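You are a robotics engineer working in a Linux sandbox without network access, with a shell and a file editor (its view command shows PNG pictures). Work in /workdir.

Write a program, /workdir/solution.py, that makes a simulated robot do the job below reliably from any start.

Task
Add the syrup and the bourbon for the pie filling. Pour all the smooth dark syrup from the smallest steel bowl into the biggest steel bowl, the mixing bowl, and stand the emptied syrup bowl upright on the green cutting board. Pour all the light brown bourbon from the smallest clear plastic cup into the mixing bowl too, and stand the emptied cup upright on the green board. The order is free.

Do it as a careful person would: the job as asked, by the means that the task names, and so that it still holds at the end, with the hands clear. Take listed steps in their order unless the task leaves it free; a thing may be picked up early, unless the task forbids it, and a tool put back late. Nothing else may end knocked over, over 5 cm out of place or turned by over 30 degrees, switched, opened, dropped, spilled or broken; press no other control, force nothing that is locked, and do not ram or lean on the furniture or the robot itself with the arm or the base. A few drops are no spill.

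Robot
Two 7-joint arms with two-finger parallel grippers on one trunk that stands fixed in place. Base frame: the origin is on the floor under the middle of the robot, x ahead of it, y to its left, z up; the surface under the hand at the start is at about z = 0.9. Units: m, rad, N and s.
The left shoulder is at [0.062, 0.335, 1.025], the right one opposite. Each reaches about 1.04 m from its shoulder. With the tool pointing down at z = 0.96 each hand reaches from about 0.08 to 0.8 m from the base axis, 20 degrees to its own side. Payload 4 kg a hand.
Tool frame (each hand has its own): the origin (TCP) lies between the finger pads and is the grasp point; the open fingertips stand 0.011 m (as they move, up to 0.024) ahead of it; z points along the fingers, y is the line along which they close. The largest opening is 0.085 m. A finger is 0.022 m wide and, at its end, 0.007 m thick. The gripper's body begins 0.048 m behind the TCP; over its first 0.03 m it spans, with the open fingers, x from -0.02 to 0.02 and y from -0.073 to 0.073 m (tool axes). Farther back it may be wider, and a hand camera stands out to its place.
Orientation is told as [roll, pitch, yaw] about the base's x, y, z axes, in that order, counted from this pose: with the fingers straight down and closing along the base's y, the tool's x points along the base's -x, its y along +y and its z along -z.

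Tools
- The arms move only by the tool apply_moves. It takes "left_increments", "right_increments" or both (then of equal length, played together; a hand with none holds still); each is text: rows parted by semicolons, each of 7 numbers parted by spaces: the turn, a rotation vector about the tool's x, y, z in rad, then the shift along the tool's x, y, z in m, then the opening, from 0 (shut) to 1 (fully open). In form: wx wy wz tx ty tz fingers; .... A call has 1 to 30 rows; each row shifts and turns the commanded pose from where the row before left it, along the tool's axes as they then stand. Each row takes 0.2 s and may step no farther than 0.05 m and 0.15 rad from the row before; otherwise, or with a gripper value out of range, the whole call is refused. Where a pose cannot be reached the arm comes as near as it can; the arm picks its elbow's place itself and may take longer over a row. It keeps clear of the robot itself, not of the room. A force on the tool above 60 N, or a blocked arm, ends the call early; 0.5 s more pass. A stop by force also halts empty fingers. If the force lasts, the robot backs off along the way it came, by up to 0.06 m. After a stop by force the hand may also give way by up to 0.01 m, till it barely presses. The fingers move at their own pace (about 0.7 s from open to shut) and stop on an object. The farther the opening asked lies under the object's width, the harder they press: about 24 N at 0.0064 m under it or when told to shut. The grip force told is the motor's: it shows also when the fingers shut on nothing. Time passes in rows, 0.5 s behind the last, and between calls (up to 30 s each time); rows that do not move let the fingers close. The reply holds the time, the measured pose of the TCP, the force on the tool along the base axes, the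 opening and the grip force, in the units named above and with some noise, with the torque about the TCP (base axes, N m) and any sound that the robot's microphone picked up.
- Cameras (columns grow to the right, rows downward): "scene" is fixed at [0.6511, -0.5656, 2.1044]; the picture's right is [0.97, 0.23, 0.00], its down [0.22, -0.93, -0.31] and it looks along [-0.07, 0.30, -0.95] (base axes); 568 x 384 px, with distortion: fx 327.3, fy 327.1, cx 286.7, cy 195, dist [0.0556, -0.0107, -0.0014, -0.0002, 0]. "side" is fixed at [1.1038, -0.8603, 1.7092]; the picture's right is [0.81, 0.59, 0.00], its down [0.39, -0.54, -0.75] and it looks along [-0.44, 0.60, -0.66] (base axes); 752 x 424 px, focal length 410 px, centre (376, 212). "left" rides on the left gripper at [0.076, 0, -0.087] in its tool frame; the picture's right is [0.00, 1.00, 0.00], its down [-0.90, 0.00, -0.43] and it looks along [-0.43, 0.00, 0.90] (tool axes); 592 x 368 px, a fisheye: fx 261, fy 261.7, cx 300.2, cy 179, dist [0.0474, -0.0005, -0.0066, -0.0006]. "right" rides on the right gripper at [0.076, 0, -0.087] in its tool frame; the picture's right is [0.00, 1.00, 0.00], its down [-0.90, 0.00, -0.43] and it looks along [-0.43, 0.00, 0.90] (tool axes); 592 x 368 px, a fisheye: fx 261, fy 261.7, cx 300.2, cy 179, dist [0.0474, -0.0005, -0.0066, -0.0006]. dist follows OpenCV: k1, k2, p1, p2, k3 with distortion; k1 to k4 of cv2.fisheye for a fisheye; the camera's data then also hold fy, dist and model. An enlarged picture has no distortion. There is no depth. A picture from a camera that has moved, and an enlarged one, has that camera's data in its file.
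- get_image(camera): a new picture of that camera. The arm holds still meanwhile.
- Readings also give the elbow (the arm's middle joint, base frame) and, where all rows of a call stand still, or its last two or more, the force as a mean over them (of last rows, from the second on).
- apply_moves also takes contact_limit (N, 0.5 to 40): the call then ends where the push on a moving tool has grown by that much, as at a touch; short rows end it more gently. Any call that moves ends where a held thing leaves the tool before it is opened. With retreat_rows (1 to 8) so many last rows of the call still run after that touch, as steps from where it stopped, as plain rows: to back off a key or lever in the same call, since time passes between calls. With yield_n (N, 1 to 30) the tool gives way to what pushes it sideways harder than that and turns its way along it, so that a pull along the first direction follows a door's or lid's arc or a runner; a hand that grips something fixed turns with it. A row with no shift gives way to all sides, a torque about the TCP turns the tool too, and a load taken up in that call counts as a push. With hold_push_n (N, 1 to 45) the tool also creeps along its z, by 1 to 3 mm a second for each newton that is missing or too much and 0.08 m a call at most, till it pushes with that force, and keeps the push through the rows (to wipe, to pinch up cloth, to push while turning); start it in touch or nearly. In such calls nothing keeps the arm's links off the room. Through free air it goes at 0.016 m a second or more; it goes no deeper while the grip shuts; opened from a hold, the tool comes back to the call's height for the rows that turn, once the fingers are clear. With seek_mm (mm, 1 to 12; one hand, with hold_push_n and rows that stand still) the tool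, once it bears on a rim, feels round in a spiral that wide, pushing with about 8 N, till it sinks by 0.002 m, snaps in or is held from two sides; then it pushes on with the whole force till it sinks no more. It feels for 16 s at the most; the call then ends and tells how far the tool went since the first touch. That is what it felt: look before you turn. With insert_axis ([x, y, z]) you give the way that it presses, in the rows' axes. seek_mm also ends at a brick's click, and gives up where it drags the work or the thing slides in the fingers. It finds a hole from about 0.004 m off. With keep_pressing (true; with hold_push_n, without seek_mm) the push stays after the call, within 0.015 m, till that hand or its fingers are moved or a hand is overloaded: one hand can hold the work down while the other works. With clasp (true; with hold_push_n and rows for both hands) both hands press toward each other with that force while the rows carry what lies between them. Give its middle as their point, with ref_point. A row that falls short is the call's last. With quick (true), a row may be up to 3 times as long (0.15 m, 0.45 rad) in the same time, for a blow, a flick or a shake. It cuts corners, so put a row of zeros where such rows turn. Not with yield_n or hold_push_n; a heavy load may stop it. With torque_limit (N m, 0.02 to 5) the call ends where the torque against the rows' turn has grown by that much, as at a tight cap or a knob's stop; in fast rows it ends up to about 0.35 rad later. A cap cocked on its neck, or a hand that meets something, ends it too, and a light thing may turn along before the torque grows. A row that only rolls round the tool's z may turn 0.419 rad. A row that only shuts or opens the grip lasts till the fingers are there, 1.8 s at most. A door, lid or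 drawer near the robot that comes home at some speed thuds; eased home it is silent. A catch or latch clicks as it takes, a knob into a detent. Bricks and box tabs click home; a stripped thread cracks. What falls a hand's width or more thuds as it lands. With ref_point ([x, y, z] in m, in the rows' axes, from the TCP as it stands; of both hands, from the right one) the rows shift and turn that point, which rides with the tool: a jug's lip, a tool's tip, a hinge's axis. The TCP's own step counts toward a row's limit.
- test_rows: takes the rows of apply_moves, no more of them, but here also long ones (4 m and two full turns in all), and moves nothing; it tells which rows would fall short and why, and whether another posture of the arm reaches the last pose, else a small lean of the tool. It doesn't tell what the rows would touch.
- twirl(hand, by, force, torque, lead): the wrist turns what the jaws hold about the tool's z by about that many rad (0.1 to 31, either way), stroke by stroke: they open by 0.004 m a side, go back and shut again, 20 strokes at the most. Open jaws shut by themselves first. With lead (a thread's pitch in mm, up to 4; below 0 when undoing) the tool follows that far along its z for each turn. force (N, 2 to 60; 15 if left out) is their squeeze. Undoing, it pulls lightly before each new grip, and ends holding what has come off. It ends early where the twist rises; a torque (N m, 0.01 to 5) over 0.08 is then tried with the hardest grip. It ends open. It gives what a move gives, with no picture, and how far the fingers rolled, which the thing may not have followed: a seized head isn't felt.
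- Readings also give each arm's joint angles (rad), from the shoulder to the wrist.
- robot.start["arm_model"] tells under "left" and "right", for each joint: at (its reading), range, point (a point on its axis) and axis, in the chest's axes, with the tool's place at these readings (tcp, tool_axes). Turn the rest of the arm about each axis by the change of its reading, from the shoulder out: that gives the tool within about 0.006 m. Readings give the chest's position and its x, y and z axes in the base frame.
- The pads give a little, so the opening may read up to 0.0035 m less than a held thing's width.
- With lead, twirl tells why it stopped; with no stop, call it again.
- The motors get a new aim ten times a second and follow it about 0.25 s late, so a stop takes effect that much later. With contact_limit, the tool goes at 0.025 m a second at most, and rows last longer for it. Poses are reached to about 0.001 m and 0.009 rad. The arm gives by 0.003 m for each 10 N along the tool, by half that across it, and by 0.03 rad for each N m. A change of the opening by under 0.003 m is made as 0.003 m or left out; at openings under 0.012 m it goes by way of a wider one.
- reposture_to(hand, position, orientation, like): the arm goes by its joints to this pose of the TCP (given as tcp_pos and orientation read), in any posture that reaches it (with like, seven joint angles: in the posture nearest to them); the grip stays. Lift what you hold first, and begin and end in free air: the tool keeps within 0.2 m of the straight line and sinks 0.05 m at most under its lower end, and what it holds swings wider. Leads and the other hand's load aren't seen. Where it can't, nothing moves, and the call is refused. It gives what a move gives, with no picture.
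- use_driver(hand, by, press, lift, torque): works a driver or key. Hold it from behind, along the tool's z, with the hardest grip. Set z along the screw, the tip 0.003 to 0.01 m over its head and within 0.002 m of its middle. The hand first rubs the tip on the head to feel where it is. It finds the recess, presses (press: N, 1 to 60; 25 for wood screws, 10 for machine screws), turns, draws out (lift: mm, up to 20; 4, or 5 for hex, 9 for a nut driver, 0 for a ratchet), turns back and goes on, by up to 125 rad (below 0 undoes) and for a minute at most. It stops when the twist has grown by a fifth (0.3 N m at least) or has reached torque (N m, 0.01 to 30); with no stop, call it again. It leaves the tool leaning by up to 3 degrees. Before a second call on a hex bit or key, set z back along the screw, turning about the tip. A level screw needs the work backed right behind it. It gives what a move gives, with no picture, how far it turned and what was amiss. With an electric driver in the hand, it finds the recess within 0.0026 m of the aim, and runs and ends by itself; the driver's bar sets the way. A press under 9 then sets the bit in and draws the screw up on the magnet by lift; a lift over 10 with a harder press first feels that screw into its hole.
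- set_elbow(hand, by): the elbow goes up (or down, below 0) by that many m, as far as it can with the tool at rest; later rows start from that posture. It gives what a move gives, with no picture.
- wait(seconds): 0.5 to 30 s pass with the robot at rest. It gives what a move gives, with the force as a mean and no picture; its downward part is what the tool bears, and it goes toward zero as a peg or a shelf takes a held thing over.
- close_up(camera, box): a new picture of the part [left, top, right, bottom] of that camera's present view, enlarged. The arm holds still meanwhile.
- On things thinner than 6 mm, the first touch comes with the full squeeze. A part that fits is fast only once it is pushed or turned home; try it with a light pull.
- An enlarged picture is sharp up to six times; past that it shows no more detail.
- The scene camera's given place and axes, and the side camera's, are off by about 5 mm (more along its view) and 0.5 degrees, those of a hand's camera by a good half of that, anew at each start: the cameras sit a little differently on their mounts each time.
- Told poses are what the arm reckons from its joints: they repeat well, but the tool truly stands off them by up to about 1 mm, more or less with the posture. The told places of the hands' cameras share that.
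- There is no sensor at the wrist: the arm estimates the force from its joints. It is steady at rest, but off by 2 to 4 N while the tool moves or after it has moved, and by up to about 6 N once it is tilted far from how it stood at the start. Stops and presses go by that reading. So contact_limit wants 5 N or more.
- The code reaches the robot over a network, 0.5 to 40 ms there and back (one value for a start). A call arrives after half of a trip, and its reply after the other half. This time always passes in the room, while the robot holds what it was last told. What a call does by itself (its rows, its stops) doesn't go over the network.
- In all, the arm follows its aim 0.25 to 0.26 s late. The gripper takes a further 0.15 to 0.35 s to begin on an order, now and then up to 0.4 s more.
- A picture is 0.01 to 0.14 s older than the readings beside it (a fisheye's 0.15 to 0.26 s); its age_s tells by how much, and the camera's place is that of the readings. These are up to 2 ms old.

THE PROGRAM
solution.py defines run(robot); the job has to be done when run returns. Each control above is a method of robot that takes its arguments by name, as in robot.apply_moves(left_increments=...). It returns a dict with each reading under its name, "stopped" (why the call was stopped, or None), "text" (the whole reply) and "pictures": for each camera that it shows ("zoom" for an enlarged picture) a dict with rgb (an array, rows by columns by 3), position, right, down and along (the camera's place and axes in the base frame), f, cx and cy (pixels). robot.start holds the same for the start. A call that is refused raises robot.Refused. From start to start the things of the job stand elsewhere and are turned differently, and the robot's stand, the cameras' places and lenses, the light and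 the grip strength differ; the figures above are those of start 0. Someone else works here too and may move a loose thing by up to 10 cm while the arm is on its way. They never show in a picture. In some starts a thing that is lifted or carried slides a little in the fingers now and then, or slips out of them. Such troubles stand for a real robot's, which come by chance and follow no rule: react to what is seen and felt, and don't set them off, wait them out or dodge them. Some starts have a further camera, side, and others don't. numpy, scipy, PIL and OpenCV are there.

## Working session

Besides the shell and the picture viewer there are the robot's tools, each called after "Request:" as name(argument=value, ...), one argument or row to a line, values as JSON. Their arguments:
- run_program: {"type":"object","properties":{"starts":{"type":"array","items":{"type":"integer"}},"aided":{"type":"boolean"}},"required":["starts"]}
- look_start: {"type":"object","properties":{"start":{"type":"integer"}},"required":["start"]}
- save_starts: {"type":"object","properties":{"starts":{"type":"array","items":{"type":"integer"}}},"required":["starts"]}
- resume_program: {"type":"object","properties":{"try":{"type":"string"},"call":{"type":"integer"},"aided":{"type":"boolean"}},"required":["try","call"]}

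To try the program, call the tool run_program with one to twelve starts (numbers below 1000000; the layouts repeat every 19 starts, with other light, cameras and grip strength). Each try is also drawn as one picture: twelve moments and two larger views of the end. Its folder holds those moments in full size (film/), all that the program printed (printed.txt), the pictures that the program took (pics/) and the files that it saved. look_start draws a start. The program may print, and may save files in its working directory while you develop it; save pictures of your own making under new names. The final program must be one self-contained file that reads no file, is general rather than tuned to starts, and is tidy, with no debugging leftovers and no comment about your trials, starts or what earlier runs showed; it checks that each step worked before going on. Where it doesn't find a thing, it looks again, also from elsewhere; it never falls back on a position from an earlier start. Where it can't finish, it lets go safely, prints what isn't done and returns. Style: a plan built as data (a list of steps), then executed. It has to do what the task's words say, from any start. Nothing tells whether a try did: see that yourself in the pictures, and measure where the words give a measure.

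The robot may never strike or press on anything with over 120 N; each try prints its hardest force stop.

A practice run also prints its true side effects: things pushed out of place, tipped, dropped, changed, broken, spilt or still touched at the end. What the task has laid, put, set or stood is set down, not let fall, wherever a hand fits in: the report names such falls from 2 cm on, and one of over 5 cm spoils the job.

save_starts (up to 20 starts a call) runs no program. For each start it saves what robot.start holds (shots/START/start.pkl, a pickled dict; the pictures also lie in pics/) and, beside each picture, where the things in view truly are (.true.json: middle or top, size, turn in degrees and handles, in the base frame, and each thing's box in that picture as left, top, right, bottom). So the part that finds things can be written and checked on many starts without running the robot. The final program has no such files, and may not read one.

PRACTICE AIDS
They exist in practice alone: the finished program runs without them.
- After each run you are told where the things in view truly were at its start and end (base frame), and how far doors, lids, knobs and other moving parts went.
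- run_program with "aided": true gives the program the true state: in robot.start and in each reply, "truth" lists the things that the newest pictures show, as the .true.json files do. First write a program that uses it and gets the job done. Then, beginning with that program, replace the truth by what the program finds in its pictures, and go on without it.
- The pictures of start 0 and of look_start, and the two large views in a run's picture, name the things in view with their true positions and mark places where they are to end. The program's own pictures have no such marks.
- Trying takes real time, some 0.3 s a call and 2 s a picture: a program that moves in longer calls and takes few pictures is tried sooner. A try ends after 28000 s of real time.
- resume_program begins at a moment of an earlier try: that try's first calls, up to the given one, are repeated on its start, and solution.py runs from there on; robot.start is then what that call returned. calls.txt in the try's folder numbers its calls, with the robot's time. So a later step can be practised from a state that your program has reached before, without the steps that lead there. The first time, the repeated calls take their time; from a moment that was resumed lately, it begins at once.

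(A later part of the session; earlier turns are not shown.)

```bash
cd /workdir; wc -l solution.py; python -c "import ast;ast.parse(open('solution.py').read())"; python -m pyflakes solution.py 2>&1 | head; cat solution.py | sed -n 1,420p
```

```text
1381 solution.py
python3.13: No module named pyflakes
"""Pour the syrup and the bourbon into the mixing bowl and stand both vessels on the green board.

Vessels are found by their round rims: first with a fixed camera, then closely with the camera of
the hand that takes them. Grip, pouring direction and standing place are chosen by following each
choice with a model of the arm and weighing reach, joint room and clearance.

A vessel's frame has its origin in the middle of its rim and z along its axis, out of its mouth.
"""
from collections import Counter, defaultdict
from contextlib import suppress
from dataclasses import dataclass
from itertools import product
from typing import Callable

import cv2
import numpy as np
from scipy.ndimage import maximum_filter
from scipy.spatial.transform import Rotation

TABLE_Z = 0.9
BOARD_Z = TABLE_Z + 0.014
HANDS = ("left", "right")
X, Y, Z = np.eye(3)


class Trouble(Exception):
    """A step did not work."""


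class Awkward(Trouble):
    """A step can't be done with the vessel as it is held."""


# ---------------------------------------------------------------- poses (4 x 4, stacked freely)

def pose(rotation=np.eye(3), position=np.zeros(3)):
    shape = np.broadcast_shapes(np.shape(rotation)[:-2], np.shape(position)[:-1])
    out = np.zeros(shape + (4, 4))
    out[..., :3, :3], out[..., :3, 3], out[..., 3, 3] = rotation, position, 1
    return out


def turn(vector):
    vector = np.array(vector, float)
    return Rotation.from_rotvec(vector.reshape(-1, 3)).as_matrix().reshape(vector.shape + (3,))


def turn_about(axis, angle):
    return turn(np.multiply.outer(angle, axis))


def turn_vector(rotation):
    flat = Rotation.from_matrix(np.array(rotation).reshape(-1, 3, 3))
    return flat.as_rotvec().reshape(rotation.shape[:-1])


def shifted(poses, offset):
    return pose(position=offset) @ poses


def backed(tool, distance):
    return tool @ pose(position=-distance * Z)


def carried(poses, points):
    """Points given in the poses' own axes, in the base frame."""
    return points @ np.swapaxes(poses[..., :3, :3], -1, -2) + poses[..., None, :3, 3]


def blend(start, end, shares):
    """Poses at these shares of the straight way from start to end, along a new third-last axis."""
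    start, end, shares = start[..., None, :, :], end[..., None, :, :], np.asarray(shares)[:, None]
    swing = turn_vector(np.swapaxes(start[..., :3, :3], -1, -2) @ end[..., :3, :3])
    return pose(start[..., :3, :3] @ turn(swing * shares),
                start[..., :3, 3] * (1 - shares) + end[..., :3, 3] * shares)


def eased(count):
    return (1 - np.cos(np.linspace(0, np.pi, count + 1)[1:])) / 2


def through(*stops, steps=6):
    """Evenly spaced poses along straight legs between stops."""
    stops = np.broadcast_arrays(*stops)
    shares = np.linspace(0, 1, steps + 1)[1:]
    return np.concatenate([blend(a, b, shares) for a, b in zip(stops, stops[1:])], axis=-3)


def gap_between(a, b):
    """Distance and angle between two poses."""
    step = np.linalg.inv(a) @ b
    return np.linalg.norm(step[:3, 3]), np.linalg.norm(turn_vector(step[:3, :3]))


def apart(a, b):
    """The distance between points as seen from above."""
    return np.linalg.norm(a[..., :2] - b[..., :2], axis=-1)


def lean_of(frame):
    return np.arccos(np.clip(frame[2, 2], -1, 1))


def circle(radius, z, count):
    angles = np.arange(count) * 2 * np.pi / count
    return np.c_[radius * np.cos(angles), radius * np.sin(angles), np.full(count, z)]


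def tool_facing(forward, camera_side, position):
    return pose(np.c_[camera_side, np.cross(forward, camera_side), forward], position)


def tool_dipping(dip, position):
    """The tool pointing along x and down by dip, closing level, its camera on top."""
    return tool_facing([np.cos(dip), 0, -np.sin(dip)], [np.sin(dip), 0, np.cos(dip)], position)


# ---------------------------------------------------------------- the things of the job

@dataclass(frozen=True, eq=False)
class Grip:
    tool: np.ndarray        # the tool's pose in the vessel's frame
    lips: tuple             # bearings round the rim where the stream misses the fingers
    cost: float


def rim_pinch(slant, cost):
    """One finger inside a bowl's wall, above the liquid, and one outside, slanted along the rim."""
    flare, radius, deepest, fingertip = np.radians(20), 0.0615, 0.021, 0.024
    side, slant = np.sign(slant), np.radians(abs(slant))
    depth = deepest - 0.011 * np.sin(slant)
    down_wall, along_rim = np.array([np.sin(flare), 0, -np.cos(flare)]), side * Y
    forward = np.cos(slant) * down_wall + np.sin(slant) * along_rim
    camera_side = np.cos(slant) * along_rim - np.sin(slant) * down_wall
    position = -radius * X + forward * (depth / np.cos(slant) - fingertip)
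    lips = tuple(-side * np.radians([0, 15, 30, 45]))
    return Grip(tool_facing(forward, camera_side, position), lips, cost)


def side_clasp(dip, cost):
    """Both fingers outside a cup, just under its rim, where it is stiffest."""
    lips = tuple(np.radians([-45, -25, 0, 25, 45]))
    return Grip(tool_dipping(np.radians(dip), [0.003, 0, -0.011]), lips, cost)


@dataclass(frozen=True, eq=False)
class Vessel:
    name: str
    rim: float              # radius of the middle of the rolled rim
    bead: float             # half the rolled rim's width
    height: float           # of the rim over the foot
    wall: tuple = ()        # radius and depth under the rim, down to the foot
    rings: tuple = ()       # radius and depth of the circles that show from above
    grips: tuple = ()
    opening: float = 1.0    # of the fingers on the way in and out
    squeeze: float = 0.0    # the opening asked to hold it; thin plastic cracks in a full squeeze
    held_width: tuple = ()  # the least and the most that the fingers read on it
    film: float = 0.0       # the most of its mouth that shows brown once it is emptied

    @property
    def radius(self):
        return self.rim + self.bead

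    @property
    def outline(self):
        return np.vstack([circle(radius, -depth, 10) for radius, depth in self.wall])


MIXING_BOWL = Vessel("mixing bowl", 0.143, 0.004, 0.108)
SYRUP_BOWL = Vessel(
    "syrup bowl", 0.0645, 0.0035, 0.048, wall=((0.068, 0), (0.055, 0.025), (0.033, 0.048)),
    rings=((0.0675, 0.001), (0.0645, 0), (0.0615, 0.001)),
    grips=tuple(rim_pinch(side * slant, cost) for side in (-1, 1)
                for slant, cost in ((40, 0), (28, 1), (52, 2))),
    opening=0.35, squeeze=0.0, held_width=(0.002, 0.014), film=0.42)
BOURBON_CUP = Vessel(
    "bourbon cup", 0.035, 0.002, 0.045, wall=((0.037, 0), (0.026, 0.045)),
    rings=((0.0365, 0.001), (0.0335, 0.001), (0.031, 0.008), (0.025, 0.044)),
    grips=tuple(side_clasp(dip, cost) for dip, cost in ((45, 0), (35, 0.3), (55, 0.3), (25, 1.5),
                                                        (60, 0.7), (65, 1), (17, 4))),
    opening=1.0, squeeze=0.74, held_width=(0.0642, 0.078), film=0.2)


# ---------------------------------------------------------------- pictures

SEARCH_MIDDLE, SEARCH_HALF = np.array([0.65, -0.1]), (0.55, 0.75)
LEAST_SEEN = 0.55           # a rim of which less shows counts for less


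def project(picture, points):
    offset = points - picture["position"]
    x, y, z = (offset @ picture[axis] for axis in ("right", "down", "along"))
    k = picture.get("dist")
    if picture.get("model") == "fisheye":
        off_axis = np.hypot(x, y) + 1e-9
        angle = np.arctan2(off_axis, z)
        gain = angle * np.polyval([*k[::-1], 1], angle ** 2) / off_axis
        x, y = x * gain, y * gain
    else:
        z = np.maximum(z, 1e-3)
        x, y = x / z, y / z
        if k is not None:
            r2 = np.minimum(x * x + y * y, 2.0)
            gain = np.polyval([k[4], k[1], k[0], 1], r2)
            x, y = (x * gain + 2 * k[2] * x * y + k[3] * (r2 + 2 * x * x),
                    y * gain + 2 * k[3] * x * y + k[2] * (r2 + 2 * y * y))
    fy = picture.get("fy", picture["f"])
    return np.stack([picture["f"] * x + picture["cx"], fy * y + picture["cy"]], axis=-1)


def blurred(image, sigma):
    return cv2.GaussianBlur(image, (0, 0), sigma)


def open_view(picture, balls):
    """The pixels that none of these balls (x, y, z and radius) covers."""
    view = np.ones(picture["rgb"].shape[:2], np.uint8)
    for middle, radius in zip(balls[:, :3], balls[:, 3]):
        sight = middle - picture["position"]
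        if sight @ picture["along"] > 1.5 * radius:
            facing = Rotation.align_vectors([sight], [Z])[0].as_matrix()
            outline = project(picture, carried(pose(facing, middle), circle(radius, 0, 16)))
            cv2.fillConvexPoly(view, outline.clip(-2e4, 2e4).astype(np.int32), 0)
    return view


class Flat:
    """A picture laid flat on the xy plane of a frame: rows along its x, columns along its y."""

    def __init__(self, picture, frame, half, cell):
        self.frame, self.cell, self.eye = frame, cell, picture["position"]
        self.middle = np.ceil(np.broadcast_to(half, 2) / cell).astype(int)
        cells = np.moveaxis(np.indices(2 * self.middle + 1), 0, -1)
        self.points = self.point(cells)
        pixels = (project(picture, self.points) - 0.5).astype(np.float32)
        rgb = picture["rgb"].astype(np.float32)
        stride = np.linalg.norm(np.diff(pixels, axis=0), axis=-1)
        if np.median(stride) > 1.3:
            rgb = blurred(rgb, min(0.4 * float(np.median(stride)), 4))
        self.rgb = cv2.remap(rgb, pixels, None, cv2.INTER_CUBIC, borderMode=cv2.BORDER_REPLICATE)
        self.rgb = self.rgb.clip(0, 255)
        self.seen = cv2.remap(picture["open"], pixels, None, cv2.INTER_NEAREST) > 0
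        self._edges = None

    def point(self, cells):
        return ((cells - self.middle) * self.cell) @ self.frame[:3, :2].T + self.frame[:3, 3]

    def cells_behind(self, points):
        """Where points in space show in it."""
        inverse = np.linalg.inv(self.frame)
        eye, rays = inverse[:3] @ [*self.eye, 1], (points - self.eye) @ inverse[:3, :3].T
        return (eye[:2] - rays[..., :2] * eye[2] / rays[..., 2:]) / self.cell + self.middle

    @property
    def edges(self):
        """Each cell's edge direction as a doubled angle, nearly free of contrast and sign."""
        if self._edges is None:
            light = np.log(blurred(self.rgb, 0.8) + 25)
            gx, gy = cv2.Sobel(light, -1, 0, 1) / 8, cv2.Sobel(light, -1, 1, 0) / 8
            weight = self.seen / ((gx * gx + gy * gy).mean(axis=2) + 0.02 ** 2)
            self._edges = ((gx * gx - gy * gy).mean(axis=2) * weight,
                           (2 * gx * gy).mean(axis=2) * weight)
        return self._edges

    def roundness(self, radius, band):
        """For each cell, how fully edges follow a circle round it, from 0 to 1."""
        size = int((radius + 3 * band) / self.cell) + 1
        x, y = np.mgrid[-size:size + 1, -size:size + 1] * self.cell
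        ring = np.exp(-0.5 * ((np.hypot(x, y) - radius) / band) ** 2)
        ring, twice = ring / ring.sum(), 2 * np.arctan2(y, x)
        cos, sin, seen = (cv2.filter2D(part, -1, ring * wave, borderType=cv2.BORDER_CONSTANT)
                          for part, wave in zip((*self.edges, self.seen.astype(np.float32)),
                                                (np.cos(twice), np.sin(twice), 1)))
        return (cos + sin) / np.maximum(seen, LEAST_SEEN)

    def fit(self, curves_for, limits, counts):
        """Score and parameters, within limits, of the curves in space that edges follow best."""
        layers = np.dstack([*self.edges, self.seen.astype(np.float32)])
        steps = np.array(list(product(*(np.linspace(-1, 1, count) for count in counts)))) * limits
        best = np.zeros(len(limits))
        for reach, blur in ((1, 3.0), (0.35, 2.0), (0.12, 1.5)):
            trials = best + reach * steps
            cells = self.cells_behind(curves_for(trials)).astype(np.float32)
            row, column = np.moveaxis(cells.reshape(len(trials), -1, 2), -1, 0)
            samples = cv2.remap(blurred(layers, blur), column, row, cv2.INTER_LINEAR)
            cos, sin, seen = np.moveaxis(samples, -1, 0)
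            along = np.gradient(cells, axis=-2).reshape(len(trials), -1, 2)
            twice = 2 * np.arctan2(along[..., 1], along[..., 0])
            score = -(cos * np.cos(twice) + sin * np.sin(twice)).mean(axis=1)
            score /= np.maximum(seen.mean(axis=1), LEAST_SEEN)
            index = np.argmax(score - 0.03 * ((trials / limits) ** 2).sum(axis=1))
            best = trials[index]
        return float(score[index]), best

    def rings(self, radius, least):
        """Score and middle of every circle of this radius, the best first."""
        score = self.roundness(radius, 1.5 * self.cell)
        peaks = np.argwhere((score == maximum_filter(score, 15)) & (score > least))
        return sorted(((score[i, j], self.point(np.array([i, j]))) for i, j in peaks),
                      key=lambda ring: -ring[0])


def table_flat(picture, z):
    return Flat(picture, pose(position=[*SEARCH_MIDDLE, z]), SEARCH_HALF, 0.002)


def rim_near(picture, vessel, frame, span):
    """Score and frame of the vessel's rim, sought in the frame's plane within span of it."""
    cell = vessel.bead / 3
    flat = Flat(picture, frame, vessel.radius + 2 * vessel.bead + span, cell)
    score = flat.roundness(vessel.rim, 0.7 * vessel.bead)
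    score[np.linalg.norm(flat.points - frame[:3, 3], axis=-1) > span] = 0
    i, j = np.unravel_index(score.argmax(), score.shape)
    if score[i, j] <= 0:
        return 0.0, frame
    top = np.maximum(score[i - 2:i + 3, j - 2:j + 3] - 0.85 * score[i, j], 0)
    nudge = (np.mgrid[-2:3, -2:3] * top).sum(axis=(1, 2)) / top.sum()
    return float(score[i, j]), pose(frame[:3, :3], flat.point(np.array([i, j]) + nudge))


def seat_in_fingers(picture, vessel, tool, held):
    """Score and tool-axes frame of a held vessel that may have slid or swung between the pads."""
    flat = Flat(picture, tool @ held, vessel.radius + 0.03, vessel.bead / 3)
    rings = np.array([circle(radius, -depth, 48) for radius, depth in vessel.rings])

    def seats(slides):
        return pose(turn_about(Y, slides[..., 3]), slides[..., :3]) @ held

    score, slide = flat.fit(lambda slides: carried((tool @ seats(slides))[:, None], rings),
                            limits=[0.012, 0.003, 0.012, 0.28], counts=(9, 3, 9, 9))
    return score, seats(slide)


def finger_offset(picture, tool):
    """Score, and how far from their true place the open fingers show, in the tool's axes."""
    top, tip, root, face, back = 0.011, 0.011, -0.022, 0.0435, 0.0495
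    ends = np.array([[(top, face, root), (top, face, tip)], [(top, back, root), (top, back, tip)],
                     [(-top, face, root), (-top, face, tip)], [(-top, face, tip), (top, face, tip)],
                     [(top, face, tip), (top, back, tip)]])
    ends = np.concatenate([ends, ends * [1, -1, 1]])
    lines = np.linspace(ends[:, 0], ends[:, 1], 14, axis=1)[:, 1:-1]
    flat = Flat(picture, tool @ pose(np.c_[-Z, Y, X], [top, 0, -0.01]), (0.045, 0.07), 0.0006)
    return flat.fit(lambda shifts: carried((tool @ pose(position=shifts))[:, None], lines),
                    limits=[0.012] * 3, counts=(17,) * 3)


def round_things(picture):
    """Middle and radius of the rims of middle-sized things: tall narrow tubs and low wide bowls."""
    rings = []
    for height, radii in ((0.076, range(48, 68, 2)), (0.056, range(68, 96, 4))):
        flat = table_flat(picture, TABLE_Z + height)
        rings += [(score + 3 * radius, middle, radius) for radius in np.array(radii) / 1000
                  for score, middle in flat.rings(radius, 0.55)]
    things = []
    for _, middle, radius in sorted(rings, key=lambda ring: -ring[0]):
        if all(apart(middle, other) > 0.75 * (radius + size) for other, size in things):
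            things.append((middle, max(radius, 0.058)))
    return things


def greenness(rgb):
    return (rgb[..., 1] - rgb[..., 0]) / (rgb[..., 1] + 20)


def disc(radius, cell):
    return cv2.getStructuringElement(cv2.MORPH_ELLIPSE, (2 * round(radius / cell) + 1,) * 2)


def opened(mask, radius, cell):
    """The mask without its parts that are narrower than a disc of this radius."""
    return cv2.morphologyEx(mask.astype(np.uint8), cv2.MORPH_OPEN, disc(radius, cell)) > 0


def closed(mask, radius, cell):
    """The mask with its gaps filled that are narrower than a disc of this radius."""
    return cv2.morphologyEx(mask.astype(np.uint8), cv2.MORPH_CLOSE, disc(radius, cell)) > 0


def board_corners(flat):
    """The corners of the rectangle round the large green patches, or None."""
    green = (greenness(blurred(flat.rgb, 1)) > 0.17) & flat.seen
    green = opened(green, 0.006, flat.cell)
    _, labels, stats, _ = cv2.connectedComponentsWithStats(green.astype(np.uint8))
    areas = stats[1:, cv2.CC_STAT_AREA] * flat.cell ** 2
    if areas.sum() < 0.04:
        return None
    cells = np.argwhere(np.isin(labels, 1 + np.flatnonzero(areas > 0.1 * areas.max())))
    return flat.point(cv2.boxPoints(cv2.minAreaRect(cells.astype(np.float32))))


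def inside(corners, points, margin=0.0):
    """Whether points lie over the rectangle, at least margin from its edges."""
    offset = points[..., :2] - corners[:, :2].mean(axis=0)
    sides = corners[[1, 3], :2] - corners[0, :2]
    lengths = np.linalg.norm(sides, axis=1)
    return (np.abs(offset @ sides.T) / lengths < lengths / 2 - margin).all(axis=-1)


def hidden_by(picture, flat, vessel, middle):
    """The cells of a flat picture that an upright vessel hides from the camera."""
    rays = flat.points - picture["position"]
    hidden = np.zeros(flat.seen.shape, bool)
    for z in np.linspace(middle[2] - vessel.height, middle[2], 5):
        crossing = picture["position"] + rays * (z - picture["position"][2]) / rays[..., 2:]
        hidden |= apart(crossing, middle) < vessel.radius + 0.008
    return hidden


def board_clutter(flat, board):
    """Those of a flat picture's board cells that something lies on."""
    light = np.log(flat.rgb[..., 1] + 10)
    green = greenness(blurred(flat.rgb, 0.003 / flat.cell))
    plain = board & (green > 0.17)
    if not plain.any():
        return board
    grain = np.abs(blurred(light, 0.7) - blurred(light, 3)) * board
    grain = blurred(grain, 0.004 / flat.cell)
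    worn = np.percentile(grain[board], 60)
    covered = ((light < np.median(light[plain]) - 0.7) | (green < np.median(green[plain]) - 0.34)
               | (grain > max(2.2 * worn, 0.02)))
```

```bash
cd /workdir; sed -n 420,900p solution.py
```

```text
               | (grain > max(2.2 * worn, 0.02)))
    return opened(covered & board, 0.003, flat.cell)


def brown_share(picture, vessel, frame):
    """The share of the vessel's mouth in which a brown liquid shows."""
    flat = Flat(picture, frame, vessel.rim, vessel.rim / 30)
    mouth = np.linalg.norm(flat.points - frame[:3, 3], axis=-1) < vessel.rim - 2 * vessel.bead
    red, green, blue = np.moveaxis(flat.rgb, -1, 0)
    return float(np.mean((flat.seen & (red > 1.2 * green + 2) & (red > 1.2 * blue + 2))[mouth]))


# ---------------------------------------------------------------- the arm's model

TOOL_LENGTH = 0.31          # from the wrist's bend to the TCP
EASY_REACH = 0.68           # from the shoulder to the wrist, with the elbow still well bent
FAR_REACH = 0.71            # the same, for short moves next to a standing vessel
TOOL_DOWN = np.diag([-1.0, 1.0, -1.0])


class Arm:
    """Kinematics for many joint vectors at once."""

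    def __init__(self, start, hand):
        model, chest = start["arm_model"][hand], np.array(start["chest position"])
        self.hand, self.at = hand, np.array(model["at"])
        self.low, self.high = np.array(model["range"]).T
        self.points = np.array(model["point"]) + chest
        self.axes = np.array(model["axis"]) / np.linalg.norm(model["axis"], axis=1)[:, None]
        self.spin = np.cross(np.eye(3), self.axes[:, None])
        self.shoulder = self.points[1]
        axes = Rotation.from_matrix(np.array(model["tool_axes"]).T).as_matrix()
        self.tool = pose(axes, np.array(model["tcp"]) + chest)
        self.full_reach = 0.98 * self.stretch(np.linspace(self.low, self.high, 100)).max()

    def chain(self, joints):
        """The tool's pose, and a point on each joint's axis and that axis."""
        rotation, offset = np.broadcast_to(np.eye(3), joints.shape[:-1] + (3, 3)), 0.0
        points, axes = [], []
        for i, spin in enumerate(self.spin):
            angle = (joints[..., i] - self.at[i])[..., None, None]
            points.append(rotation @ self.points[i] + offset)
            axes.append(rotation @ self.axes[i])
            bend = np.eye(3) + np.sin(angle) * spin + (1 - np.cos(angle)) * spin @ spin
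            rotation = rotation @ bend
            offset = points[-1] - rotation @ self.points[i]
        return pose(rotation, offset) @ self.tool, np.stack(points, -2), np.stack(axes, -2)

    def approach(self, joints, goal, rounds, free=np.ones(7)):
        """Joints that reach the goal with the least change, as the arm itself picks them."""
        for done in range(rounds + 1):
            tool, points, axes = self.chain(joints)
            swing = turn_vector(goal[:, :3, :3] @ np.swapaxes(tool[:, :3, :3], 1, 2))
            error = np.c_[goal[:, :3, 3] - tool[:, :3, 3], 0.3 * swing]
            if done == rounds:
                return joints, np.linalg.norm(error, axis=1)
            rates = np.concatenate([np.cross(axes, tool[:, None, :3, 3] - points), 0.3 * axes], 2)
            rates *= free[:, None]
            square = np.swapaxes(rates, 1, 2) @ rates + 5e-5 * np.eye(6)
            step = (rates @ np.linalg.solve(square, error[..., None]))[..., 0]
            step *= 0.4 / np.maximum(np.abs(step).max(axis=1, keepdims=True), 0.4)
            joints = np.clip(joints + step, self.low, self.high)

    def follow(self, joints, paths):
        """The joints along each path, and by how much they miss it."""
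        joints, states = np.broadcast_to(joints, (len(paths), 7)), []
        for goal in np.swapaxes(paths, 0, 1):
            states.append(self.approach(joints, goal, 3))
            joints = states[-1][0]
        return [np.stack(part, axis=1) for part in zip(*states)]

    def posture(self, goals):
        """For each goal, joints with the elbow up, and by how much they miss it."""
        wrist = backed(goals, TOOL_LENGTH)[:, :3, 3] - self.shoulder
        seed = np.tile([0, 0.5, 0, 1.4, 0, 0.4, -0.7], (len(goals), 1))
        seed[:, 0] = np.arctan2(wrist[:, 1], wrist[:, 0]) * self.axes[0, 2]
        joints, _ = self.approach(seed, goals, 15, free=np.array([1, 1, 0.3, 1, 0.5, 1, 1]))
        return self.approach(joints, goals, 4)

    def held_high(self, heading):
        """Joints that hold the hand well over everything on the table."""
        return np.array([heading * self.axes[0, 2], 0.05, 0, 1.35, 0, 1.3, -0.7])

    def stretch(self, joints):
        """The distance from the shoulder to the wrist."""
        return np.linalg.norm(self.chain(joints)[1][..., 5, :] - self.shoulder, axis=-1)

    def drawn_in(self, tools, reach=EASY_REACH):
        """The poses, shifted level toward the shoulder as far as this reach needs."""
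        wrist = backed(tools, TOOL_LENGTH)[..., :3, 3] - self.shoulder
        level = wrist * [1, 1, 0]
        allowed = np.sqrt(np.maximum(reach ** 2 - wrist[..., 2:] ** 2, 0.01))
        excess = np.maximum(1 - allowed / np.linalg.norm(level, axis=-1, keepdims=True), 0)
        return shifted(tools, -level * excess)

    def links(self, joints):
        """Middles of balls along the arm from the elbow to the wrist, and along the upper arm."""
        points = self.chain(joints)[1]
        shares = np.linspace(0, 1, 5)[:, None]
        return [points[..., a, None, :] * (1 - shares) + points[..., b, None, :] * shares
                for a, b in ((3, 5), (1, 3))]

    def heading_to(self, point):
        return np.arctan2(point[..., 1] - self.shoulder[1], point[..., 0] - self.shoulder[0])


def hand_balls(opening):
    """The hand as balls in the tool's axes: x, y, z and radius. The fingertips come first."""
    pad = 0.0425 * opening + 0.004
    knuckle = 0.034 + 0.02 * opening
    pairs = [(0, pad, 0.01, 0.011), (0, pad + 0.002, -0.012, 0.013),
             (0, pad + 0.008, -0.035, 0.018), (0, knuckle + 0.008, -0.04, 0.014),
             (0, knuckle, -0.06, 0.021), (0, 0.048, -0.085, 0.021), (0.055, 0.025, -0.153, 0.027)]
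    middle = [(0, 0, -0.1, 0.04), (0, 0, -0.14, 0.042), (-0.038, 0, -0.102, 0.023),
              (0.08, 0, -0.098, 0.021), (0, 0, -0.19, 0.042), (0, 0, -0.25, 0.046)]
    return np.array([(x, side * y, z, r) for x, y, z, r in pairs for side in (-1, 1)] + middle)


# ---------------------------------------------------------------- choosing a way

LINK_RADIUS = 0.055
UNFIT = 500.0               # a way that costs this much can't be taken
FULL_TILT = np.radians(112)
CARRY_Z = BOARD_Z + MIXING_BOWL.height + 0.035      # of a carried vessel's foot
HOVER_Z = 1.17
LOOK_BACK = 0.085           # how far from its grip the hand takes its closest look


class Obstacles:
    """What stands on the table: for each of a few heights, the distances to things so high."""

    CORNER, CELL, SHAPE = np.array([-0.3, -1.0]), 0.004, (420, 500)

    def __init__(self):
        self.masks, self.maps = {}, {}

    def cells(self, points):
        cells = np.rint((points[..., :2] - self.CORNER) / self.CELL).astype(int)
        return tuple(np.moveaxis(np.clip(cells, 0, np.array(self.SHAPE) - 1), -1, 0))

    @classmethod
    def grid(cls):
        return np.moveaxis(np.indices(cls.SHAPE), 0, -1) * cls.CELL + cls.CORNER

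    def add_points(self, points, top):
        self.masks.setdefault(top, np.ones(self.SHAPE, np.uint8))[self.cells(points)] = 0
        self.maps.pop(top, None)

    def add_disc(self, middle, radius, top):
        grid = self.grid()
        self.add_points(grid[apart(grid, middle) < radius], top)

    def distance(self, points):
        """From each point to the nearest thing."""
        nearest = np.full(points.shape[:-1], 1.0)
        cells = self.cells(points)
        for top, mask in self.masks.items():
            if top not in self.maps:
                self.maps[top] = cv2.distanceTransform(mask, cv2.DIST_L2, 5) * self.CELL
            above = np.maximum(points[..., 2] - top, 0)
            nearest = np.minimum(nearest, np.hypot(self.maps[top][cells], above))
        return nearest


def shortfall(value, wanted, unit):
    return (np.maximum(wanted - value, 0) / unit) ** 2


@dataclass
class Way:
    """One choice of how to do a step: its cost, its poses and the joints at its two ends."""
    cost: float
    stops: list
    first_joints: np.ndarray
    last_joints: np.ndarray


class Planner:
    """Weighs ways for one arm among the obstacles and the other arm."""

    def __init__(self, arm, obstacles, other_arm):
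        self.arm, self.obstacles, self.other_arm = arm, obstacles, other_arm

    def weigh(self, joints, paths, vessel, held=None, floor=TABLE_Z, reserve=0.004):
        """The cost of each path from these joints, and the joints at its end.

        A path is fit only with a reserve of room and reach, for aiming it anew on the way.
        """
        arm = self.arm
        states, miss = arm.follow(joints, paths)
        balls = hand_balls(vessel.opening)
        hand = carried(paths, balls[:, :3])
        forearm = arm.links(states)[0]
        room = (self.obstacles.distance(hand) - balls[:, 3]).min(axis=(1, 2))
        if held is not None:
            load = carried(paths @ held, vessel.outline)
            room = np.minimum(room, self.obstacles.distance(load).min(axis=(1, 2)))
        room = np.minimum(room, (hand[..., 4:, 2] - balls[4:, 3] - floor).min(axis=(1, 2)) + 0.012)
        arm_room = np.minimum(self.obstacles.distance(forearm), forearm[..., 2] - TABLE_Z - 0.05)
        arm_room = arm_room.min(axis=(1, 2)) - LINK_RADIUS
        body = np.concatenate([hand[:, :, -6:], forearm], axis=2)[..., None, :]
        between_arms = np.linalg.norm(body - self.other_arm, axis=-1).min(axis=(1, 2, 3))
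        joint_room = np.minimum(states - arm.low, arm.high - states).min(axis=1)
        spare_reach = arm.full_reach - arm.stretch(states).max(axis=1)
        # The arm is singular with joint 2 straight and joint 3 square, and likewise with 6 and 5.
        from_singular = np.hypot(np.sin(states[..., [1, 5]]), np.cos(states[..., [2, 4]]))
        travel = np.abs(np.diff(states, axis=1)).sum(axis=(1, 2))
        cost = (shortfall(room, 0.035, 0.01) + shortfall(room, 0.01, 0.002)
                + shortfall(arm_room, 0.06, 0.02) + shortfall(between_arms, 0.2, 0.03)
                + shortfall(joint_room, 0.4, 0.15).sum(axis=1) + shortfall(spare_reach, 0.03, 0.008)
                + shortfall(from_singular.min(axis=(1, 2)), 0.45, 0.12) + 0.1 * travel)
        spare = np.min([room + 0.001, spare_reach, arm_room - 0.006, between_arms - 0.125,
                        0.1 * joint_room.min(axis=1)], axis=0)
        unfit = (miss.max(axis=1) > 0.002) | (spare < reserve)
        return cost + UNFIT * unfit, states[:, -1]

    def allows(self, joints, stops, vessel, held=None):
        """Whether the way through these poses is still fit to be taken."""
        return self.weigh(joints, through(*stops)[None], vessel, held, reserve=0.0)[0][0] < UNFIT

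    def raised(self, tools, rise, reach=EASY_REACH):
        return self.arm.drawn_in(shifted(tools, np.maximum(rise, 0)[..., None] * Z), reach)

    def lift_stops(self, vessel, held, tools):
        """Clear of where the vessel stands, and at carrying height."""
        rise = CARRY_Z + vessel.height - (tools @ held)[..., 2, 3]
        return [self.raised(tools, np.minimum(rise, 0.04), FAR_REACH), self.raised(tools, rise)]

    def back_stops(self, tools):
        """Drawn back from a standing vessel far enough to see it whole, and hovering over it."""
        away = backed(tools, LOOK_BACK + 0.04)
        return [self.arm.drawn_in(backed(tools, LOOK_BACK), FAR_REACH),
                self.raised(away, HOVER_Z - away[..., 2, 3])]

    def pick(self, vessel, grip, middle):
        """The best way in. Its stops: hovering, looking, gripping, lifted, at carrying height."""
        headings = self.arm.heading_to(middle) + np.radians(np.arange(-80, 81, 8))
        yaws = headings - np.arctan2(grip.tool[1, 2], grip.tool[0, 2])
        grasps = pose(turn_about(Z, yaws), middle) @ grip.tool
        held = np.linalg.inv(grip.tool)
        stops = [*self.back_stops(grasps)[::-1], grasps, *self.lift_stops(vessel, held, grasps)]
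        first, miss = self.arm.posture(stops[0])
        floor = middle[2] - vessel.height
        going, joints = self.weigh(first, through(*stops[:3], steps=4), vessel, floor=floor)
        lifting, last = self.weigh(joints, through(*stops[2:], steps=4), vessel, held, floor)
        cost = (going + lifting) / 2 + UNFIT * (miss > 0.002) + grip.cost
        cost += UNFIT * (np.maximum(going, lifting) >= UNFIT)
        cost += 0.5 * (headings - headings.mean()) ** 2
        best = cost.argmin()
        return Way(cost[best], [stop[best] for stop in stops], first[best], last[best])

    @staticmethod
    def pouring(vessel, held, mixing, lip, way, tilts):
        """Tool poses that tilt the vessel toward the bearing way, its lip over the mixing bowl."""
        lip, way = np.asarray(lip)[..., None], np.asarray(way)[..., None]
        tipping = turn_about(Z, way) @ turn_about(Y, tilts)
        frames = pose(tipping @ turn_about(Z, -lip), -vessel.rim * tipping[..., 0])
        tools = frames @ np.linalg.inv(held)
        balls = hand_balls(vessel.opening)[:-2]
        lowest = np.minimum((carried(tools, balls[:, :3])[..., 2] - balls[:, 3]).min(axis=-1),
                            carried(frames, vessel.outline)[..., 2].min(axis=-1))
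        margin = np.interp(tilts, [0, 0.6], [0.035, 0.022])
        target = mixing - 0.015 * turn_about(Z, way)[..., 0]
        return shifted(tools, target + (margin - lowest)[..., None] * Z)

    def pour(self, vessel, grip, held, joints, tool, mixing):
        """The best way to pour. Its stops: the pose over the mixing bowl, lip and bearing."""
        lips, ways = np.array(list(product(grip.lips, np.radians(np.arange(0, 360, 12))))).T
        tilting = self.pouring(vessel, held, mixing, lips, ways, np.linspace(0, FULL_TILT, 13))
        wrists = backed(tilting, TOOL_LENGTH)[..., :3, 3]
        reach = np.linalg.norm(wrists - self.arm.shoulder, axis=-1).max(axis=1)
        fit = np.argsort(reach)[:max(10, np.sum(reach < 0.73))]
        lips, ways, tilting = lips[fit], ways[fit], tilting[fit]
        paths = np.concatenate([through(tool, tilting[:, 0], steps=14), tilting], axis=1)
        cost, _ = self.weigh(joints, paths, vessel, held)
        best = cost.argmin()
        back = np.concatenate([paths[best], tilting[best, ::-1]])
        last = self.arm.follow(joints, back[None])[0][0, -1]
        return Way(cost[best], [tilting[best, 0], lips[best], ways[best]], joints, last)

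    def stand(self, vessel, held, joints, tool, spots):
        """The best way to one of the spots. Its stops: at carrying height, nearly down and down."""
        forward = np.linalg.inv(held)[:3, 2]
        spot, aside = np.array(list(product(range(len(spots)), np.arange(-105, 106, 15)))).T
        x, y, room = spots[spot].T
        middles = np.c_[x, y, np.full(len(x), BOARD_Z + vessel.height)]
        yaws = self.arm.heading_to(middles) + np.radians(aside) - np.arctan2(forward[1], forward[0])
        downs = pose(turn_about(Z, yaws), middles) @ np.linalg.inv(held)
        stops = [*self.lift_stops(vessel, held, downs)[::-1], downs]
        paths = np.concatenate([through(tool, stops[0], steps=12), through(*stops, steps=3)], 1)
        going, landed = self.weigh(joints, paths, vessel, held, BOARD_Z)
        leaving, last = self.weigh(landed, through(downs, *self.back_stops(downs), steps=3), vessel,
                                   floor=BOARD_Z)
        cost = (going + leaving) / 2 + UNFIT * (np.maximum(going, leaving) >= UNFIT)
        cost += shortfall(room, 0.035, 0.01)
        best = cost.argmin()
        return Way(cost[best], [stop[best] for stop in stops], joints, last[best])


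# ---------------------------------------------------------------- the robot's hands and cameras

SURE_FINGERS = 0.4          # the least score of the fingers' outline in their own hand's picture


class Body:
    """Moves the hands to poses in the base frame, and takes pictures."""

    def __init__(self, robot):
        self.robot, self.state = robot, robot.start
        self.arms = {hand: Arm(robot.start, hand) for hand in HANDS}
        self.opening = dict.fromkeys(HANDS, 1.0)
        self.cameras = dict(robot.start["pictures"])
        self.mounts = {hand: np.linalg.inv(self.tool(hand)) @ self.camera_pose(self.cameras[hand])
                       for hand in HANDS}
        self.errors = defaultdict(lambda: np.zeros(3))      # of the cameras' told places
        for hand in HANDS:
            picture = dict(self.cameras[hand], open=open_view(self.cameras[hand], np.zeros((0, 4))))
            score, shift = finger_offset(picture, self.tool(hand))
            if score > SURE_FINGERS:
                self.errors[hand] = shift
        self.loads = {}         # hand: a ball round what it holds, in the tool's axes

    @staticmethod
    def camera_pose(picture):
        return pose(np.c_[picture["right"], picture["down"], picture["along"]], picture["position"])

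    def tool(self, hand):
        angles = Rotation.from_euler("xyz", self.state[f"{hand}_orientation"])
        return pose(angles.as_matrix() @ TOOL_DOWN, self.state[f"{hand}_tcp_pos"])

    def joints(self, hand):
        return np.array(self.state[f"{hand}_joint angles"])

    def width(self, hand):
        return self.state[f"{hand}_grip_width"]

    def squeeze(self, hand):
        """The force on what is between the fingers."""
        return self.state[f"{hand}_grip_force"] if self.width(hand) > 0.002 else 0.0

    def play(self, hand, path, **options):
        """Goes through the poses, a row each. Returns why it stopped early, or None."""
        for first in range(0, len(path), 30):
            part = np.concatenate([self.tool(hand)[None], path[first:first + 30]])
            steps = np.linalg.inv(part[:-1]) @ part[1:]
            rows = np.c_[turn_vector(steps[:, :3, :3]), steps[:, :3, 3],
                         np.full(len(steps), self.opening[hand])]
            text = ";".join(" ".join(f"{value:.6f}" for value in row) for row in rows)
            self.state = self.robot.apply_moves(**{f"{hand}_increments": text}, **options)
            if self.state["stopped"]:
                return self.state["stopped"]
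            distance, angle = gap_between(self.tool(hand), part[-1])
            if distance > 0.012 or angle > 0.08:
                return "the arm fell short"
        return None

    def move(self, hand, goal, speed=0.18, **options):
        """Goes straight to the goal, easing in and out. Returns why it stopped early, or None."""
        distance, angle = gap_between(self.tool(hand), goal)
        rows = int(np.ceil(np.pi / 2 * max(distance, 0.35 * angle) / (0.2 * speed))) + 1
        return self.play(hand, blend(self.tool(hand), goal, eased(rows)), **options)

    def set_fingers(self, hand, opening):
        self.opening[hand] = opening
        self.play(hand, self.tool(hand)[None])
        self.rest(0.5)

    def rest(self, seconds):
        self.state = self.robot.wait(seconds=seconds)

    def raise_elbow(self, hand, by):
        """Returns whether it could rise at all."""
        before = self.state[f"{hand}_elbow"][2]
        self.state = self.robot.set_elbow(hand=hand, by=by)
        return self.state[f"{hand}_elbow"][2] > before + 0.005

    def swing(self, hand, joints):
        goal = self.arms[hand].chain(joints)[0]
        angles = Rotation.from_matrix(goal[:3, :3] @ TOOL_DOWN).as_euler("xyz")
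        self.state = self.robot.reposture_to(hand=hand, position=goal[:3, 3].tolist(),
                                             orientation=angles.tolist(), like=joints.tolist())
        if self.state["stopped"]:
            raise Trouble(f"the {hand} arm was stopped: {self.state['stopped']}")

    def reposture(self, hand, joints):
        """Goes to these joint angles; by way of a high posture where one swing is too wide."""
        arm = self.arms[hand]
        try:
            self.swing(hand, joints)
        except self.robot.Refused:
            ends = arm.chain(np.array([self.joints(hand), joints]))[0][:, :3, 3]
            self.swing(hand, arm.held_high(arm.heading_to(ends).mean()))
            self.swing(hand, joints)

    def park(self, hand):
        """Takes the arm out to its own side, clear of the other arm and of the cameras' view."""
        arm = self.arms[hand]
        joints = arm.held_high(np.radians(65) * np.sign(arm.shoulder[1]))
        if np.abs(self.joints(hand) - joints).max() < 0.2:
            return
        tool = self.tool(hand)
        if tool[2, 3] < HOVER_Z - 0.02:
            high = arm.drawn_in(shifted(tool, (HOVER_Z - tool[2, 3]) * Z))
            if self.move(hand, high):
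                self.raise_elbow(hand, 0.2)
                stopped = self.move(hand, high)
                if self.tool(hand)[2, 3] < HOVER_Z - 0.05:
                    raise Trouble(f"the {hand} hand can't rise: {stopped}")
        self.reposture(hand, joints)

    def balls(self, hand, whole_arm):
        """The hand as balls in the base frame; with whole_arm, its arm and its load too."""
        balls = hand_balls(self.width(hand) / 0.085)
        if not whole_arm:
            return np.c_[carried(self.tool(hand), balls[:, :3]), balls[:, 3]]
        balls = np.vstack([balls, self.loads.get(hand, balls[0])])
        links = np.vstack(self.arms[hand].links(self.joints(hand)))
        return np.vstack([np.c_[carried(self.tool(hand), balls[:, :3]), balls[:, 3] + 0.02],
                          np.c_[links, np.full(len(links), LINK_RADIUS + 0.04)]])

    def camera_error(self, camera):
        """In the base frame; that of a hand's camera turns with the hand."""
        axes = self.tool(camera)[:3, :3] if camera in HANDS else np.eye(3)
        return axes @ self.errors[camera]

    def prepared(self, camera, picture):
        """The picture with its camera's known error taken out and the robot masked off."""
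        picture = dict(picture, position=picture["position"] - self.camera_error(camera))
        balls = (self.balls(camera, whole_arm=False) if camera in HANDS
                 else np.vstack([self.balls(hand, whole_arm=True) for hand in HANDS]))
        return dict(picture, open=open_view(picture, balls))

    def picture(self, camera):
        return self.prepared(camera, self.robot.get_image(camera=camera)["pictures"][camera])

    def close_up(self, camera, points):
        """An enlarged picture of these points, or the whole view where they are out of sight."""
        view = dict(self.cameras[camera])
        if camera in HANDS:
            right, down, along, position = (self.tool(camera) @ self.mounts[camera])[:3].T
            view.update(right=right, down=down, along=along, position=position)
        points = points + self.camera_error(camera)
        pixels, size = project(view, points), view["rgb"].shape[1::-1]
        low, high = np.clip(pixels.min(axis=0), 0, size), np.clip(pixels.max(axis=0), 0, size)
        if (high - low).min() < 12:
            return self.picture(camera)
        reply = self.robot.close_up(camera=camera, box=[int(edge) for edge in (*low, *high)])
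        return self.prepared(camera, reply["pictures"]["zoom"])


# ---------------------------------------------------------------- what is where

SURE_RIM = 0.58             # the least roundness that tells a rim from other round things
LIKELY_RIM = 0.47           # the least roundness of a rim that is where it is expected
PART_OF_RIM = 0.22          # the least roundness of a mostly hidden rim that is just where it was
MOVED_AT_MOST = 0.11        # by someone else
BOARD_MARGIN = 0.03         # kept free between a vessel's foot and the board's edge


class Kitchen:
    """What the cameras have shown of the table."""

    def __init__(self, body):
        self.body = body
        self.fixed_cameras = [camera for camera in ("scene", "side") if camera in body.cameras]
        self.rims = {}          # vessel: the middle of its rim, while it stands
        self.others = []        # middle and radius of the other bowls and cups
        self.corners = None     # of the board
        self.covered = None     # the cells of the board's flat picture that something lies on
        self.slim = self.bulky = np.zeros((0, 3))

    def rim_height(self, vessel, middle):
        on_board = self.corners is not None and inside(self.corners, middle)
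        return (BOARD_Z if on_board or vessel is MIXING_BOWL else TABLE_Z) + vessel.height

    def is_on_board(self, vessel):
        return bool(inside(self.corners, self.rims[vessel], vessel.wall[-1][0] + BOARD_MARGIN / 2))

    def measure(self, camera, vessel, guess, span):
        """Score, middle and brown share of the standing vessel, from a close look at a guess."""
        frame = pose(position=[*guess[:2], self.rim_height(vessel, guess)])
```

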